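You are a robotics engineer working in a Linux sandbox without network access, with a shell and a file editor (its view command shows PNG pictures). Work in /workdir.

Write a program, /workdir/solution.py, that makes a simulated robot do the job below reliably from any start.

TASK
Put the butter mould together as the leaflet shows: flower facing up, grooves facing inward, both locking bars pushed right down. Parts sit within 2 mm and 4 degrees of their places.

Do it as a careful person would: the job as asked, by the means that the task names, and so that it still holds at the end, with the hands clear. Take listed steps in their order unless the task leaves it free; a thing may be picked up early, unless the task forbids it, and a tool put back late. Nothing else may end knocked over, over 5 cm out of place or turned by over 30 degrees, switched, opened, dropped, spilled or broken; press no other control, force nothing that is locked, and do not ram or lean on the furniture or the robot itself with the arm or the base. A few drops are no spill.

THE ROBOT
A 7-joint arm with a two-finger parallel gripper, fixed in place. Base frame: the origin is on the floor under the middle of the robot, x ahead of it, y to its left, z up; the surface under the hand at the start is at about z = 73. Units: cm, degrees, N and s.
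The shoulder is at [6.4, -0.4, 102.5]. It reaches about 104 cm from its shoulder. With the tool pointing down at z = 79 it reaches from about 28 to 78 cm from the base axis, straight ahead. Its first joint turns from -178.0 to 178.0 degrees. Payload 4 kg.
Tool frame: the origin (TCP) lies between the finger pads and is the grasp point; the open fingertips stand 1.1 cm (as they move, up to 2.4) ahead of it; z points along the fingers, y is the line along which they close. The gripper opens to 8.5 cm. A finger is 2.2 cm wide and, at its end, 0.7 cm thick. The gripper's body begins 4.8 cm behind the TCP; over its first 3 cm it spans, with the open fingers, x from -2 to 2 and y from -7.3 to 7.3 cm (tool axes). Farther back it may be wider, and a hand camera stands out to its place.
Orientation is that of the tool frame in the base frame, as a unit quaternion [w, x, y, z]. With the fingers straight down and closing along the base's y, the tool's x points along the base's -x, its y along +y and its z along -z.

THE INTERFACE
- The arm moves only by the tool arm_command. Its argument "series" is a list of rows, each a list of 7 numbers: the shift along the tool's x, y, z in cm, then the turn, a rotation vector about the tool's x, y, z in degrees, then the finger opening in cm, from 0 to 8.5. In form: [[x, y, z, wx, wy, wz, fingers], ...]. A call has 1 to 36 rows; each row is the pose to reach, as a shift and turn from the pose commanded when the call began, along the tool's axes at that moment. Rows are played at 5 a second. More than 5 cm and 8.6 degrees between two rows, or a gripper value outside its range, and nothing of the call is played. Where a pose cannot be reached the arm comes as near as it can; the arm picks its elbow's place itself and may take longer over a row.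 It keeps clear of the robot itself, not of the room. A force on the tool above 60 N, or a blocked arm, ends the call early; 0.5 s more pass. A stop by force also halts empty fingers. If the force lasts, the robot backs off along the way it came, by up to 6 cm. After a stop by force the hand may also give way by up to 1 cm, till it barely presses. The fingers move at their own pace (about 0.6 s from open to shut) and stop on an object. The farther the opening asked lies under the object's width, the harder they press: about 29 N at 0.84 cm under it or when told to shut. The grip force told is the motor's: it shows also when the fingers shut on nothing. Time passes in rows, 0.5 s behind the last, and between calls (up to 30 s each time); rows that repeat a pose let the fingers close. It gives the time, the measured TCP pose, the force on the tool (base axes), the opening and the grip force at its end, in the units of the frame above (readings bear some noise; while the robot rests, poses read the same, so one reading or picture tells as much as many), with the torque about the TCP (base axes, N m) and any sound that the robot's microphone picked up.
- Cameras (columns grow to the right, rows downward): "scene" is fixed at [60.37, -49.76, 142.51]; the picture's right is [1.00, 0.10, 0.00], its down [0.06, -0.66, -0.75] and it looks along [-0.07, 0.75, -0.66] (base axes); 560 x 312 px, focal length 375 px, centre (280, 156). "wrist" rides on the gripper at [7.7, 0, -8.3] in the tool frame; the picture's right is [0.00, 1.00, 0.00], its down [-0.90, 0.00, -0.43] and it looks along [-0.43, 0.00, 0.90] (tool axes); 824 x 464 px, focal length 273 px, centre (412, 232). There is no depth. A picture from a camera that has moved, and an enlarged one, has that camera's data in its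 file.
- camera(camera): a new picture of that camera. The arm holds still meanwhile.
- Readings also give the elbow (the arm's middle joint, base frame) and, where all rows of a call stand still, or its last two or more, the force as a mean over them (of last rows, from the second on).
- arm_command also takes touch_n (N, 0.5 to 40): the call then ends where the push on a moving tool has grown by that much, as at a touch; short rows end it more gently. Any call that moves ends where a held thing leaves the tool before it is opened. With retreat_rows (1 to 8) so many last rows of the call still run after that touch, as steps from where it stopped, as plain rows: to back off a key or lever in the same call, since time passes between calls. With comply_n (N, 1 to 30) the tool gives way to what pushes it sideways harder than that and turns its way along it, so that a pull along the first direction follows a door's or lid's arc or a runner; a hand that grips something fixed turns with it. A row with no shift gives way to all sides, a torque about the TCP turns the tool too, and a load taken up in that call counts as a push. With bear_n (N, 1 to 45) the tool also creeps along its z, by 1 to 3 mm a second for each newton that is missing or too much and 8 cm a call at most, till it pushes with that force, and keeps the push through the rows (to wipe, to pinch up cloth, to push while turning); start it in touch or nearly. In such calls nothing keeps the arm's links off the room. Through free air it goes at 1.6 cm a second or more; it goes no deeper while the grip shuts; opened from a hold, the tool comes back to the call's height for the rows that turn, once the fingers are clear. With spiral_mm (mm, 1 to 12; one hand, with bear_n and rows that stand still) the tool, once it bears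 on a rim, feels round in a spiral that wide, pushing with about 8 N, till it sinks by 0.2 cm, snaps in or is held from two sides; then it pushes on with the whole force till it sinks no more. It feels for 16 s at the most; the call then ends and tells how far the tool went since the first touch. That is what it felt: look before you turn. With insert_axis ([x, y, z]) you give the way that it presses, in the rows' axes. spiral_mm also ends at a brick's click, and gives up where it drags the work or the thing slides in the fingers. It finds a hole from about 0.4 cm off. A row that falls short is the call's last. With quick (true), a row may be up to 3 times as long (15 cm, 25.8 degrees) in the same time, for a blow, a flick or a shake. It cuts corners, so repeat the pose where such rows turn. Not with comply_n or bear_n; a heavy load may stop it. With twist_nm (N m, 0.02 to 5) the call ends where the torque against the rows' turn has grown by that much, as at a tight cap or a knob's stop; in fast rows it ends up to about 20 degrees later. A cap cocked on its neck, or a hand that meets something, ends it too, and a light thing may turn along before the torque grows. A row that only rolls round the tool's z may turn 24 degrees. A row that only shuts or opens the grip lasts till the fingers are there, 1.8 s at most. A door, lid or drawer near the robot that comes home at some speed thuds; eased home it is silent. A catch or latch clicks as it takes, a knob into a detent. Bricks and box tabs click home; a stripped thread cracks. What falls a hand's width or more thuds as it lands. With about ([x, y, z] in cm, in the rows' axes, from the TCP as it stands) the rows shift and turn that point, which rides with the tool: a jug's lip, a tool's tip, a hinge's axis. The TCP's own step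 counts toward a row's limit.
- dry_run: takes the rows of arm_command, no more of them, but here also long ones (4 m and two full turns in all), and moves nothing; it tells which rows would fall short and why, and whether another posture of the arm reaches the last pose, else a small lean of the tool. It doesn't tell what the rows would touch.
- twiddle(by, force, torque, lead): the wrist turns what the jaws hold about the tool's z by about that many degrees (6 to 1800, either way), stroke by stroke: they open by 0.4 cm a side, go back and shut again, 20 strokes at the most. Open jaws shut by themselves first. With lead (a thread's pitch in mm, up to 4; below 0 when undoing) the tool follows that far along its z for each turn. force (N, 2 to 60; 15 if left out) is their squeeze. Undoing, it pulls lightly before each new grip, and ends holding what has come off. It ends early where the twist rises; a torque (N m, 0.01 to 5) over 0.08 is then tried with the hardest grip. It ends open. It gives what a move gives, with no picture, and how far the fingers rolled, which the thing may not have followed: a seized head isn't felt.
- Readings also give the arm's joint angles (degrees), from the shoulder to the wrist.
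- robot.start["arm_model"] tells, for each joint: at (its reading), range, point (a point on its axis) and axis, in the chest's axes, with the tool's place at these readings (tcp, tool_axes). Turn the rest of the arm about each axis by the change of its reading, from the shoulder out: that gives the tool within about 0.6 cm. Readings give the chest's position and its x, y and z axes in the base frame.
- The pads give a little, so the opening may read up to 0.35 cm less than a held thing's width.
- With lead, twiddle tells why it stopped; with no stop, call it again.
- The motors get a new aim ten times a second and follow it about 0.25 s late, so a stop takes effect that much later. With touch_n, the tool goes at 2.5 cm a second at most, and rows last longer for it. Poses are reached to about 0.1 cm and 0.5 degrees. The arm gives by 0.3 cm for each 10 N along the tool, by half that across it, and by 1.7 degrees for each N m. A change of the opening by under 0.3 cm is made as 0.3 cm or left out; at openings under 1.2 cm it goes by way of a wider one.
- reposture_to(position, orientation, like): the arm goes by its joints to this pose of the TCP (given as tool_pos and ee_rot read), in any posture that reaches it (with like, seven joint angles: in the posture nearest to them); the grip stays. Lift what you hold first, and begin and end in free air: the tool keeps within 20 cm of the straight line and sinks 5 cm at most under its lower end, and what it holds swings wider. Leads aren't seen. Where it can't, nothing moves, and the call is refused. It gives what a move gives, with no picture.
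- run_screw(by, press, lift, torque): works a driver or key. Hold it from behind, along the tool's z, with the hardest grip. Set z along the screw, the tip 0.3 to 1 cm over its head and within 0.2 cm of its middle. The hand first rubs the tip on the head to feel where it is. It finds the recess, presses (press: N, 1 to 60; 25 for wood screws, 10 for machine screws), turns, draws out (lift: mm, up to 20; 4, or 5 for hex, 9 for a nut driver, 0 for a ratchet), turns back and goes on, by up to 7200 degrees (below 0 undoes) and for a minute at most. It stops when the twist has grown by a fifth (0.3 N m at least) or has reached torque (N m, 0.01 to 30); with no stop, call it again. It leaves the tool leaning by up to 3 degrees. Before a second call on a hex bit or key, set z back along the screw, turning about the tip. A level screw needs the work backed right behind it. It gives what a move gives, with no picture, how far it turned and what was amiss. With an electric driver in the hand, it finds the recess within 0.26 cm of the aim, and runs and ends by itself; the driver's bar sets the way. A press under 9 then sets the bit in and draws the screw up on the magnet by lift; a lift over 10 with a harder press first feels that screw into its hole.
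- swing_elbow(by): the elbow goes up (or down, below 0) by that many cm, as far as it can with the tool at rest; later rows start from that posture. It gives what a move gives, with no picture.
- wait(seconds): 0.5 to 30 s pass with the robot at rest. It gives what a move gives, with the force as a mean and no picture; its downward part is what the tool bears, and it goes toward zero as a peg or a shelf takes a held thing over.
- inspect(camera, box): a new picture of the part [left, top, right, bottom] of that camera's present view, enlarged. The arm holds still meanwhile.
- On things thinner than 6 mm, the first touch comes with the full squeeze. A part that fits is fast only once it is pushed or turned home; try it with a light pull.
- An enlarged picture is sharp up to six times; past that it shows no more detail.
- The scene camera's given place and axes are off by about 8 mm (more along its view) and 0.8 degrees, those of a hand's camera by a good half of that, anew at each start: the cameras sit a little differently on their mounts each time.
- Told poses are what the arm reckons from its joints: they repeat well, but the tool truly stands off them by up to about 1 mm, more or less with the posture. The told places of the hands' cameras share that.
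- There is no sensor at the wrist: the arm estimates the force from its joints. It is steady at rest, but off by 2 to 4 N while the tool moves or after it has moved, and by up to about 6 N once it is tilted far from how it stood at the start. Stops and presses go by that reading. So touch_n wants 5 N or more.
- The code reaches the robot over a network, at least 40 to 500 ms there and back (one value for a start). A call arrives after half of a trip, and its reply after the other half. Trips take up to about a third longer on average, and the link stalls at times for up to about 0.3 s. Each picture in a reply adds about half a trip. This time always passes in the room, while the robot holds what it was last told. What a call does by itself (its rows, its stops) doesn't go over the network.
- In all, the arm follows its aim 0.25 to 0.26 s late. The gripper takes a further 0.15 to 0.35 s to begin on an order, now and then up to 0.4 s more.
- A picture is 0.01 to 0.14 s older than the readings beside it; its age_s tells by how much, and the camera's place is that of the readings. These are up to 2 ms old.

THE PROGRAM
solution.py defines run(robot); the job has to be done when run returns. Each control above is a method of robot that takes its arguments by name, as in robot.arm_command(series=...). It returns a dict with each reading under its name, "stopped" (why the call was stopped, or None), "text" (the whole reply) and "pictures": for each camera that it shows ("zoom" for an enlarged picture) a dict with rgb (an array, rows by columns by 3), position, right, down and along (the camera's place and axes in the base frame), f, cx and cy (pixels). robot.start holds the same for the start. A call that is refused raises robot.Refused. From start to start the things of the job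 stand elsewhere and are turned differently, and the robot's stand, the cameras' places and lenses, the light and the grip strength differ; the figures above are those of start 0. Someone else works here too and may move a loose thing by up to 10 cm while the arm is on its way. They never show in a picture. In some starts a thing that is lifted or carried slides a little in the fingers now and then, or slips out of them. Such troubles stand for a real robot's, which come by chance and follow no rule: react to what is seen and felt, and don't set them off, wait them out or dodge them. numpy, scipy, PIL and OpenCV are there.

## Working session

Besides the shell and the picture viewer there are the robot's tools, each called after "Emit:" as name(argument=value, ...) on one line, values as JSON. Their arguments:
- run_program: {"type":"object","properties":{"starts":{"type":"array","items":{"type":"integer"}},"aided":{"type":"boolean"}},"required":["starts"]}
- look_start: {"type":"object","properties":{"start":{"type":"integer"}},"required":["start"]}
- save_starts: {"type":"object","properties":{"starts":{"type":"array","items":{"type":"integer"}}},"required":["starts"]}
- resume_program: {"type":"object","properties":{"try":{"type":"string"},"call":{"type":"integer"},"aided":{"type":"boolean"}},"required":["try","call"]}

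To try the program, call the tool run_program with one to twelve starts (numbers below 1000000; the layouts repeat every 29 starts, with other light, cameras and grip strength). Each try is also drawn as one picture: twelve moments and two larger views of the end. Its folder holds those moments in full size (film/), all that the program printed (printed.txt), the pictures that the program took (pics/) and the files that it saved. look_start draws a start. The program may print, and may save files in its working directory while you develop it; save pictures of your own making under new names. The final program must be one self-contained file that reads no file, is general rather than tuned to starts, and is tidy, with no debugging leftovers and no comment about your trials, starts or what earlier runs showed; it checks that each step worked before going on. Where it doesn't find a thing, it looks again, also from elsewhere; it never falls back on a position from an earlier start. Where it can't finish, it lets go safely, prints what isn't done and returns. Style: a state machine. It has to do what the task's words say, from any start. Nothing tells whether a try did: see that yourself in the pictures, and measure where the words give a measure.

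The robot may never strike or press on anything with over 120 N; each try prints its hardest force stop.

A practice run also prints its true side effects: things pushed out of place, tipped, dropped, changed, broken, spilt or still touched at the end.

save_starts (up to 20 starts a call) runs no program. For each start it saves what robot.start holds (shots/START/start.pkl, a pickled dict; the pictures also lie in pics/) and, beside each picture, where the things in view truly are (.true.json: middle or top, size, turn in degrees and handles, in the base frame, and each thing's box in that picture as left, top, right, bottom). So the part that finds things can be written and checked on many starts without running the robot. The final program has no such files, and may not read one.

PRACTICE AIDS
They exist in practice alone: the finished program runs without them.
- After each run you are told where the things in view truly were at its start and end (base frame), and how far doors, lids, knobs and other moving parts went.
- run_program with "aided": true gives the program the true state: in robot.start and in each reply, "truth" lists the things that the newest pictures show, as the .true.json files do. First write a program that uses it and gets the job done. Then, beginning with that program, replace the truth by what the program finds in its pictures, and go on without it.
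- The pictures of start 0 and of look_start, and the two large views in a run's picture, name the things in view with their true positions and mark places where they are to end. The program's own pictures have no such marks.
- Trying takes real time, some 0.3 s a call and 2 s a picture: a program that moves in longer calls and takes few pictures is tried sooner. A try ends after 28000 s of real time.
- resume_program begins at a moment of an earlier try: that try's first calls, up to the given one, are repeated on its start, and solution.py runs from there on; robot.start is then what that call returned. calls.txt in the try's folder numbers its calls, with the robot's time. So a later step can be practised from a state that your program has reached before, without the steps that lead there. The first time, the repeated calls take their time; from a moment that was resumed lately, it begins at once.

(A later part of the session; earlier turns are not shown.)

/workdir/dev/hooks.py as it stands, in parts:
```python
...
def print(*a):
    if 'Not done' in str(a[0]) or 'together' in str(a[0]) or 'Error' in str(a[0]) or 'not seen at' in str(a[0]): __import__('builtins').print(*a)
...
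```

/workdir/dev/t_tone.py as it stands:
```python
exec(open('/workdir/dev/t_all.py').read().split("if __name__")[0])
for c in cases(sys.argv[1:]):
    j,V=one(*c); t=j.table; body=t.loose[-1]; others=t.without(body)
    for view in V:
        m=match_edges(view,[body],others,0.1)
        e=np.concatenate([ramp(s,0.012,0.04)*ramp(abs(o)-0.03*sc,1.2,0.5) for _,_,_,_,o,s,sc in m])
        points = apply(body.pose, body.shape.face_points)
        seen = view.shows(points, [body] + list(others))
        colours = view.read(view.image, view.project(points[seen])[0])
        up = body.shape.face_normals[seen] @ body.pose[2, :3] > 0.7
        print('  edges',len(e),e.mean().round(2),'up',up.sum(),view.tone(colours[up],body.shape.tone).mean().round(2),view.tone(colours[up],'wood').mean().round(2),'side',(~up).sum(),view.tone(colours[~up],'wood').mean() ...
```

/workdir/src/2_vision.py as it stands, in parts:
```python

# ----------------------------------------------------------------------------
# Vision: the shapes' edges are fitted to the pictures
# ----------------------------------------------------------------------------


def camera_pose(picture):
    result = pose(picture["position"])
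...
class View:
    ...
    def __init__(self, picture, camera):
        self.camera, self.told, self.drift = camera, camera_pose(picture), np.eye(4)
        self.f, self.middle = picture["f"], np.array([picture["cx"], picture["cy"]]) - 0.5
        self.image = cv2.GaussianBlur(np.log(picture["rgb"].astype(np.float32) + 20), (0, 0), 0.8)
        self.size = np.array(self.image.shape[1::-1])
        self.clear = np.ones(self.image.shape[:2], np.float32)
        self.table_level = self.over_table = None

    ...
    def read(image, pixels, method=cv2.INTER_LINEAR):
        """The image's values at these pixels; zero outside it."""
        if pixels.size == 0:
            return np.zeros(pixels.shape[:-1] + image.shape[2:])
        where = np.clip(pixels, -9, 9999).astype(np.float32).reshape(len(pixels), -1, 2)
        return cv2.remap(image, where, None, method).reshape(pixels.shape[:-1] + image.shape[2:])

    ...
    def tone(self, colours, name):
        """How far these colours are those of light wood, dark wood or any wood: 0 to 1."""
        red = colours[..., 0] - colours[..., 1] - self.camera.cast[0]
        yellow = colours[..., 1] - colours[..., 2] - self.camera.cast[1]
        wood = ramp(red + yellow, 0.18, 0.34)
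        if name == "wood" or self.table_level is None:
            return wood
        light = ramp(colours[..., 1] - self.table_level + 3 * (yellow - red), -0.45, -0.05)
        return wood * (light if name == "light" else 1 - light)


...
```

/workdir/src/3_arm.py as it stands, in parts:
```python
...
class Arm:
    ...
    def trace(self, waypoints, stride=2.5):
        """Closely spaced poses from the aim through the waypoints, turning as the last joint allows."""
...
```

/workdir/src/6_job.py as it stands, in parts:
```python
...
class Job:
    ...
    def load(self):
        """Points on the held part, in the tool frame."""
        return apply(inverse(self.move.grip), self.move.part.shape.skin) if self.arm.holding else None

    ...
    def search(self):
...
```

```bash
cd /workdir && python - <<'E'
p='src/2_vision.py'; s=open(p).read()
s=s.replace('''        red = colours[..., 0] - colours[..., 1] - self.camera.cast[0]
        yellow = colours[..., 1] - colours[..., 2] - self.camera.cast[1]
''','''        vivid = np.maximum(1.14 * (1 - FLARE * np.exp(-colours[..., 1])), 0.5)
        red = (colours[..., 0] - colours[..., 1]) / vivid - self.camera.cast[0]
        yellow = (colours[..., 1] - colours[..., 2]) / vivid - self.camera.cast[1]
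''')
s=s.replace('''astype(np.float32) + 20)''','''astype(np.float32) + FLARE)''')
s=s.replace('''# ----------------------------------------------------------------------------


def camera_pose''','''# ----------------------------------------------------------------------------

FLARE = 20  # added to pixel values before their logarithm is taken, to keep the grain of dark spots down


def camera_pose''')
open(p,'w').write(s)
E
python dev/t_tone.py 017_start24:0 018_start23:4 017_start12:0; cat dev/t_stock.py
```

```text
017_start24:0 13s ok loc d0.2 s0.89 up[-0. -0.  1.]
  edges 78 1.0 up 66 1.0 1.0 side 138 0.43 d [0.1  0.09] [-0.09 -0.01] -0.55
  edges 110 1.0 up 66 1.0 1.0 side 120 0.63 d [0.13 0.12] [-0.09 -0.01] -0.62
  edges 77 0.99 up 66 1.0 1.0 side 138 0.44 d [0.11 0.11] [-0.09 -0.01] -0.62
  edges 121 1.0 up 66 1.0 1.0 side 122 0.73 d [0.13 0.12] [-0.09 -0.01] -0.8
018_start23:4 13s ok loc d0.2 s0.79 up[ 1. -0.  0.]
  edges 95 0.95 up 24 1.0 1.0 side 168 0.57 d [0.1 0.1] [-0.09 -0.01] -0.63
  edges 122 0.98 up 24 1.0 1.0 side 186 0.68 d [0.14 0.14] [-0.09 -0.01] -0.66
  edges 97 0.97 up 18 1.0 1.0 side 186 0.61 d [0.11 0.11] [-0.09 -0.01] -0.58
  edges 71 0.92 up 22 1.0 1.0 side 169 0.66 d [0.1  0.11] [-0.09 -0.01] -0.66
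017_start12:0 12s ok flo d0.1 s0.87 up[-0.  0.  1.]
  edges 109 0.99 up 112 0.83 1.0 side 46 0.77 d [0.11 0.18] [-0.16 -0.02] -0.58
  edges 68 1.0 up 112 0.84 1.0 side 66 0.52 d [0.1  0.17] [-0.16 -0.02] -0.52
  edges 37 1.0 up 112 0.84 1.0 side 66 0.36 d [0.09 0.16] [-0.16 -0.02] -0.46
  edges 37 1.0 up 112 0.84 1.0 side 66 0.19 d [0.07 0.14] [-0.16 -0.02] -0.48
exec(open('/workdir/dev/lib.py').read())
L=[]
for run in sorted(glob.glob('/workdir/runs/013_*')):
    name=os.path.basename(run); n=calls(run,'choose')[0]
    j=load(name,f'{n:03d}_choose'); t=j.table; old=t.loose; t.loose=[]
    V=[view_at(j,m) for m in pics_after(run,0,8)]; V=[t.meter(v) for v in V if v.f<330]
    t0=time.time(); t.take_stock(V); t.chart(V)
    print(name,len(V),len(t.loose),round(time.time()-t0),[round(min((norm(b.centre-o.centre) for o in old if o.shape is b.shape),default=9),2) for b in t.loose],[round(support(V,b,t.without(b)),2) for b in t.loose])
    base=t.base.pose;v=View(j.arm.scene.picture,j.arm.scene)
    xs=np.arange(-50,50,0.25);ys=np.arange(35,-35,-0.25)
    P=apply(base,np.dstack([*np.meshgrid(xs,ys),np.zeros((len(ys),len(xs)))]))
    img=np.clip(np.exp(v.read(v.image,v.project(P)[0]))-20,0,255).astype(np.uint8)[...,::-1].copy()
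    img[t.margin(P)<0.75]//=3
    L.append(img)
    o=[]
    for a in calls(run,'approach'):
        m=pics_after(run,a,1)[0]; k=load(name,m); v=k.table.meter(view_at(k,m)); part=k.move.part
        t0=time.time(); w=k.table.refind(part,v)
        g=load(name,f'{m:03d}_grasp').move.part.pose
        o.append('None' if w is None else f"{part.shape.name[:3]} {norm(between(g,k.arm.tool@inverse(v.tool)@w)[:3]):.2f} {norm(between(g,w)[3:]):.1f} s{support([v],Body(part.shape,w),k.table.without(part)):.2f}")
    print('   ',' | '.join(o),round(time.time()-t0,1))
sheet(L,4)
```

```bash
cd /workdir && python - <<'E'
import glob,re,collections
D=collections.defaultdict(list);S=collections.defaultdict(list)
for f in glob.glob('runs/01[678]*/trace.txt'):
    cur=None
    for l in open(f):
        m=re.match(r'^ALIGN (.*)',l)
        if m: cur=m.group(1)
        m=re.search(r'held change.*sup \[(.*?)\]',l)
        if m: D[cur].append(tuple(float(x) for x in m.group(1).split(',')))
        m=re.search(r'sits (\w+ \w+).*sup (.*)',l)
        if m: S[m.group(1)].append(float(m.group(2)))
for k,v in D.items(): print(k,len(v),sorted(v,key=sum)[:8])
for k,v in S.items(): print(k,len(v),sorted(v)[:12])
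E
```

```text
flower block 36 [(0.87, 0.95), (0.94, 0.89), (0.85, 0.99), (0.95, 0.92), (0.97, 0.93), (0.97, 0.93), (0.91, 0.99), (0.98, 0.93)]
long board 82 [(0.71, 0.98), (0.88, 0.83), (0.79, 0.98), (0.81, 0.97), (0.8, 0.98), (0.83, 0.97), (0.89, 0.91), (0.89, 0.92)]
end board 199 [(0.96, 0.0), (0.96, 0.0), (0.96, 0.0), (0.97, 0.0), (0.98, 0.0), (0.98, 0.0), (0.98, 0.0), (0.98, 0.0)]
locking bar 60 [(0.38, 0.98), (0.63, 0.99), (0.71, 0.98), (0.87, 0.9), (0.81, 0.97), (0.88, 0.9), (0.94, 0.85), (0.86, 0.93)]
flower block 29 [0.89, 0.93, 0.95, 0.96, 0.96, 0.96, 0.96, 0.97, 0.97, 0.98, 0.98, 0.98]
long board 61 [0.93, 0.94, 0.95, 0.95, 0.95, 0.95, 0.95, 0.95, 0.95, 0.96, 0.96, 0.96]
end board 58 [0.92, 0.94, 0.96, 0.96, 0.96, 0.97, 0.97, 0.97, 0.97, 0.98, 0.98, 0.98]
locking bar 53 [0.9, 0.92, 0.92, 0.92, 0.93, 0.94, 0.94, 0.94, 0.95, 0.95, 0.95, 0.95]
```

```bash
cd /workdir && grep -n -B6 -A2 "fell short" runs/018_start2/trace.txt | cut -c1-220 | head -24; n=$(grep -B1 "^!.*fell short" runs/018_start2/trace.txt | head -1 | awk '{print $1}'); grep -A22 "^$n " runs/018_start2/texts.txt | head -30 | cut -c1-400; grep -n -B8 "fingers met" runs/018_start2/trace.txt | cut -c1-220 | head -12; python - <<'E'
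import pickle
s=pickle.load(open('/workdir/runs/018_start2/start.pkl','rb')); print(s['arm_model']['range'])
E
```

```text
444-  #261 arm_command n=10 [ -1.24 -10.99   3.13 -19.64  -2.05 -21.22   8.5 ]  -> [56.4, 19.93, 106.62] F [-0.7, -0.1, -1.0] gap 8.46 t 633.7  
445-  #262 pic wrist 403
446-CHOOSE locking bar
447-  shift locking bar lean 60 30 w 3.0 open 5.0 goal [ 29.62   7.45   5.55  57.95  75.8  -58.11] rolls -79 133
448-APPROACH locking bar
449-  #263 arm_command n=22 [ -3.91  -1.9   28.06 -20.42  53.93  48.24   5.  ]  -> [54.35, 18.5, 93.28] F [-0.6, -1.2, 0.1] gap 4.99 t 642.4  
450:!the arm stopped on its way: fell short
451-RECOVER locking bar
452-  #264 arm_command n=5 [ 1.59  0.   -1.71  0.   -0.   -0.    5.  ]  -> [54.45, 18.83, 95.56] F [0.5, -1.6, -1.9] gap 4.99 t 644.1  
--
480-  #283 arm_command n=10 [ -1.29 -10.98   3.12 -19.73  -2.06 -21.32   8.5 ]  -> [56.45, 19.99, 106.59] F [-0.1, -0.6, -0.9] gap 8.5 t 689.3  
481-  #284 pic wrist 402
482-CHOOSE locking bar
483-  shift locking bar lean 60 30 w 3.0 open 5.0 goal [ 29.62   7.45   5.55  57.95  75.8  -58.11] rolls -79 133
484-APPROACH locking bar
485-  #285 arm_command n=22 [ -3.92  -1.86  28.07 -20.54  53.65  48.27   5.  ]  -> [54.29, 18.4, 93.18] F [0.0, -0.2, 0.1] gap 5.03 t 697.0  
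486:!the arm stopped on its way: fell short
487-RECOVER locking bar
488-  #286 arm_command n=5 [ 1.66  0.   -1.79  0.   -0.    0.    5.  ]  -> [54.4, 18.71, 95.59] F [-0.6, -1.5, 0.9] gap 5.03 t 698.7  
#263 clock: 642.4
tool_pos: [54.35, 18.5, 93.28]
ee_rot: [0.127, 0.923, -0.096, 0.351]
contact_force: [-0.6, -1.2, 0.1]
wrist_torque: [-0.12, 0.26, 0.29]
finger_gap: 4.99
grasp_force: 0.0
joint angles: [175.3, -64.6, 91.8, 113.0, 100.0, 108.1, -115.4]
elbow: [43.69, -1.9, 121.09]
out of reach, approached as far as the arm can: row 12 (row 12: joint 1 at its end (1 is at the shoulder); short by 0.6 cm and 2.0 degrees)
joints allow a turn about the tool's z of: [60.0, -290.0]
chest position: [0.0, 0.02, 102.48]
chest axes: [[1.0, 0.0, 0.0], [0.0, 1.0, 0.0], [0.0, 0.0, 1.0]]
#264 clock: 644.1
tool_pos: [54.45, 18.83, 95.56]
ee_rot: [0.129, 0.923, -0.096, 0.351]
contact_force: [0.5, -1.6, -1.9]
mean force: [0.43, -1.6, -1.83]
wrist_torque: [-0.21, 0.25, 0.04]
finger_gap: 4.99
grasp_force: 0.0
joint angles: [175.2, -59.7, 92.9, 110.8, 96.5, 105.0, -113.2]
elbow: [42.02, -1.8, 124.21]
426-CHOOSE locking bar
427-  shift locking bar lean 45 45 w 3.0 open 4.2 goal [ 29.62   7.45   5.55  57.95  75.8  -58.11] rolls 110 -52
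428-APPROACH locking bar
429-  #251 arm_command n=28 [  -9.8    -2.44   10.02  -43.62  -28.4  -101.29    4.2 ]  -> [54.33, 17.28, 78.74] F [-0.9, -2.0, -1.1] gap 4.21 t 613.7  
430-  #252 pic wrist 273
431-  seen [ 0.07  0.03  0.08 -0.77 -0.02 -0.25]
432-GRASP locking bar
433-  #253 arm_command n=6 [ 2.32  0.17  2.21  0.76 -0.61 -0.61  4.2 ] {'touch_n': 10} -> [54.33, 17.28, 78.75] F [-0.9, -1.9, -1.3] gap 4.21 t 615.1  
434:!the fingers met something on their way to the locking bar
--
462-CHOOSE locking bar
463-  shift locking bar lean 45 45 w 3.0 open 4.2 goal [ 29.62   7.45   5.55  57.95  75.8  -58.11] rolls 110 -52
[[-175.0, 175.0], [-126.0, 126.0], [-175.0, 175.0], [2.0, 145.0], [-175.0, 175.0], [-117.0, 117.0], [-175.0, 175.0]]
```

```bash
cd /workdir && python - <<'E'
import glob,re,numpy as np
np.set_printoptions(suppress=True,precision=0,linewidth=200)
for r in sorted(glob.glob('runs/01[678]*')):
    T=open(r+'/texts.txt').read()
    J=np.array([eval(x) for x in re.findall(r'joint angles: (.*)',T)]);E=np.array([eval(x) for x in re.findall(r'elbow: (.*)',T)])
    print(r[5:],'min',J.min(0),'max',J.max(0),'elbow z',E[:,2].min().round(), len(re.findall('out of reach',T)))
T=open('runs/018_start2/texts.txt').read()
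for m in re.finditer(r'#(\d+) clock.*?tool_pos: (.*?)\n.*?joint angles: (.*?)\nelbow: (.*?)\n',T,re.S):
    if int(m.group(1))%6==0: print(m.groups())
E
```

```text
016_start13 min [   4.    6.  -32.   20.  -14.   30. -113.] max [ 55.  81.  19. 112.  32. 103. 111.] elbow z 109.0 0
016_start20 min [ -28.    4.  -22.   29.  -37.   28. -111.] max [ 32.  72.  31. 115.  23. 101. 113.] elbow z 115.0 0
016_start3 min [  20.   -3.    8.   29.  -48.   -9. -102.] max [ 96.  65.  55. 120.  29. 111. 131.] elbow z 120.0 0
016_start5 min [  -4.   -2.  -40.   30.  -18.   34. -115.] max [ 56.  61.   7. 116.  36. 111. 106.] elbow z 123.0 0
016_start6 min [  25.   -2.    8.   30.  -44.   35. -102.] max [ 86.  64.  55. 117.   6. 113. 118.] elbow z 121.0 0
016_start7 min [ -19.    2.  -41.   19.  -19.   29. -115.] max [ 53.  75.   7. 115.  30. 106. 106.] elbow z 114.0 0
017_start10 min [   9.    1.  -34.   29.  -24.   27. -113.] max [ 63.  64.  15. 118.  24. 105. 109.] elbow z 121.0 0
017_start12 min [ -18.   -1.  -40.   20.  -24.   24. -114.] max [ 49.  75.  13. 118.  30. 110. 106.] elbow z 113.0 0
017_start20 min [ -29.    5.  -22.   18.  -22.   29. -111.] max [ 17.  78.  28. 113.  23. 100. 113.] elbow z 111.0 0
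017_start24 min [   3.   -2.  -31.   17.  -43.   30. -114.] max [ 72.  74.  36. 116.  23. 105. 109.] elbow z 114.0 0
017_start28 min [ -12.   -2.  -46.   30.  -15.   13. -115.] max [ 43.  68.   2. 116.  40. 112. 102.] elbow z 118.0 0
017_start9 min [  16.    4.    7.   19.  -42.   32. -105.] max [ 71.  75.  51. 114.   4. 106. 119.] elbow z 113.0 0
018_start14 min [  33.   -2.    6.   30.  -52.   29. -105.] max [ 92.  72.  55. 118.  11. 105. 120.] elbow z 115.0 0
018_start16 min [  -1.   -5.    5.   22.  -93.   27. -104.] max [ 98.  87.  88. 120.  14. 106. 120.] elbow z 104.0 0
018_start19 min [  36.   -2.    8.   32.  -47.   36. -101.] max [ 88.  58.  58. 117.   5. 113. 118.] elbow z 124.0 0
018_start2 min [  -0.  -90.  -25.   22.  -96.   32. -115.] max [175.  95. 117. 120. 124. 118. 110.] elbow z 98.0 4
018_start23 min [ -20.   -8.  -39.   30.  -58.  -35. -114.] max [ 94.  67.  72. 128.  28. 108. 106.] elbow z 119.0 0
018_start26 min [   1.   -5.    9.   29.  -73.  -47. -102.] max [ 99.  72.  70. 131.  17. 115. 118.] elbow z 115.0 0
('18', '[69.61, -4.13, 75.86]', '[-0.1, 61.0, 9.1, 59.9, -9.5, 59.9, -30.3]', '[42.9, -0.6, 122.79]')
('48', '[39.7, 36.63, 80.38]', '[64.8, 43.8, 27.9, 94.9, -25.2, 48.0, 0.1]', '[19.1, 26.31, 132.59]')
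('54', '[32.64, 29.48, 104.27]', '[83.3, -3.5, 33.2, 114.9, 4.9, 45.2, -4.0]', '[6.4, -2.29, 144.5]')
('60', '[39.64, 36.45, 85.33]', '[75.2, 43.4, 46.7, 93.5, -35.4, 59.0, 8.7]', '[14.22, 28.09, 132.69]')
('72', '[55.17, 25.42, 82.37]', '[56.8, 56.8, 58.4, 82.2, -49.5, 68.8, -37.3]', '[26.18, 29.22, 125.11]')
('78', '[36.99, 41.85, 85.44]', '[79.6, 45.7, 46.3, 88.2, -36.1, 61.8, 1.5]', '[12.2, 29.8, 131.5]')
('90', '[60.14, 30.43, 80.81]', '[52.3, 64.1, 56.7, 64.8, -51.2, 75.0, -45.9]', '[29.91, 29.61, 120.4]')
('108', '[53.77, 31.82, 80.8]', '[53.8, 53.7, 39.8, 77.6, -36.2, 61.5, 36.8]', '[26.7, 27.08, 127.08]')
('114', '[68.91, 8.42, 79.36]', '[23.8, 61.8, 39.6, 60.7, -36.8, 68.9, 49.1]', '[40.4, 14.4, 122.01]')
('120', '[49.7, 28.1, 105.38]', '[86.1, 26.4, 63.0, 89.9, -8.6, 57.5, 15.2]', '[8.2, 19.1, 139.9]')
('126', '[62.01, 26.97, 106.63]', '[39.8, 51.2, 51.6, 30.2, -35.3, 106.3, 13.5]', '[31.9, 20.59, 128.49]')
('132', '[54.16, 13.57, 106.61]', '[33.2, 28.3, 46.6, 75.1, -36.3, 88.5, 20.8]', '[23.39, 10.51, 139.3]')
('138', '[63.13, 24.23, 95.53]', '[29.1, 56.3, 32.4, 36.5, -30.7, 99.8, 32.9]', '[37.1, 16.6, 125.5]')
('174', '[61.97, 25.82, 81.81]', '[32.3, 73.3, 34.7, 25.8, -28.1, 102.8, 26.4]', '[40.48, 21.09, 114.2]')
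('186', '[68.43, 14.5, 104.71]', '[50.3, 37.3, 54.5, 73.3, -19.8, 56.6, 17.8]', '[23.19, 19.51, 135.59]')
('192', '[75.23, 11.81, 105.15]', '[25.3, 51.8, 48.0, 33.3, -31.9, 88.1, 12.8]', '[36.51, 13.62, 128.1]')
('198', '[79.65, 11.45, 79.08]', '[46.4, 92.1, 80.0, 38.5, -24.5, 67.2, -85.7]', '[35.69, 29.72, 100.29]')
('216', '[54.59, 10.33, 79.78]', '[37.3, 48.1, 42.9, 95.8, -40.2, 52.8, 18.8]', '[31.6, 18.61, 130.2]')
('222', '[46.74, 7.97, 104.23]', '[86.3, -13.9, 74.0, 117.9, 5.3, 38.1, -7.7]', '[6.4, -9.51, 143.49]')
('228', '[44.41, 20.93, 80.55]', '[166.0, -57.8, 111.7, 107.5, 61.0, 62.4, -22.9]', '[40.6, -7.21, 125.4]')
('240', '[62.33, 22.16, 84.8]', '[173.5, -64.5, 114.4, 68.3, 57.2, 78.7, -8.0]', '[43.6, -2.9, 121.11]')
('246', '[62.85, 22.69, 84.76]', '[174.8, -65.5, 114.2, 65.6, 57.6, 80.3, -7.3]', '[44.0, -2.0, 120.41]')
('264', '[54.45, 18.83, 95.56]', '[175.2, -59.7, 92.9, 110.8, 96.5, 105.0, -113.2]', '[42.02, -1.8, 124.21]')
('276', '[54.01, 16.68, 95.5]', '[171.4, -55.3, 95.2, 115.9, 95.5, 98.9, 49.2]', '[39.99, -3.92, 126.9]')
```

```bash
cd /workdir && grep -h -B3 "^!the part slipped" runs/016_start3/trace.txt runs/017_start12/trace.txt | cut -c1-250; grep -h -B2 -A1 "held thing\|left the" runs/013*/trace.txt | cut -c1-200 | head -30
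```

```text
  #120 arm_command n=7 [ 0.03 -0.01 -3.   -0.   -0.    0.    0.  ]  -> [36.6, 40.06, 80.25] F [0.2, 0.4, -1.0] gap 1.19 t 275.2  
CARRY locking bar
  #121 arm_command n=9 [  7.93   3.44  -7.71   0.12  -0.3  -19.2    0.  ]  -> [39.89, 40.11, 85.79] F [0.2, -0.3, -0.8] gap 0.0 t 276.7 stopped in row 4: the held thing left the tool; the commande 
!the part slipped out of the fingers
--
  #155 arm_command n=7 [ 1.52 -0.02  2.88  0.38 -0.41 -0.18  4.2 ] {'touch_n': 10} -> [36.83, 42.42, 75.69] F [-1.1, -0.7, -0.9] gap 4.21 t 356.2  
  #156 arm_command n=6 [0.  0.  0.  0.  0.  0.  1.8]  -> [36.83, 42.43, 75.72] F [-1.1, -0.8, -0.9] gap 2.99 t 358.6  
  #157 arm_command n=7 [-1.5   0.04 -2.6   0.    0.    0.    1.8 ]  -> [36.91, 42.5, 78.29] F [-0.3, -1.5, -2.2] gap 1.8 t 360.0 stopped in row 5: the held thing left the tool; the commande 
!the part slipped out of the fingers
--
  #19 arm_command n=7 [-0.   -0.02 -3.   -0.    0.    0.    4.3 ]  -> [76.78, 6.3, 78.92] F [1.1, -0.4, -3.3] gap 5.48 t 58.5  
CARRY flower block
  #20 arm_command n=21 [  5.86 -28.37  -2.33  -0.01   0.24  98.2    4.3 ]  -> [75.66, 7.02, 86.05] F [-1.5, -0.4, -1.3] gap 4.31 t 60.2 stopped in row 4: the held thing left the tool; the commande 
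!the part slipped out of the fingers
  #20 arm_command n=7 [ 1.58  0.   -2.55  0.   -0.    0.    4.3 ]  -> [83.81, 6.63, 79.33] F [-2.4, 0.6, 1.0] gap 5.47 t 55.3  
CARRY flower block
  #21 arm_command n=21 [-27.61   6.7  -19.93   7.45   0.22 -11.72   4.3 ]  -> [60.6, 32.27, 82.41] F [-0.4, 0.3, 1.3] gap 4.32 t 59.9 stopped in row 19: the held thing left the tool; the command 
Traceback (most recent call last):
--
  #18 arm_command n=6 [-0.03 -0.    3.73 -0.29  0.38  0.04  7.5 ] {'touch_n': 10} -> [53.0, 18.47, 75.81] F [-1.5, -1.2, -0.5] gap 7.52 t 51.2  
  #19 arm_command n=6 [0.  0.  0.  0.  0.  0.  4.3]  -> [53.0, 18.46, 75.83] F [-1.8, -1.7, 0.0] gap 5.48 t 53.6  
  #20 arm_command n=7 [ 0.02 -0.   -3.   -0.   -0.    0.    4.3 ]  -> [52.98, 18.41, 78.23] F [-2.7, -1.3, -1.6] gap 4.32 t 55.1 stopped in row 5: the held thing left the tool; the commande 
Traceback (most recent call last):
```

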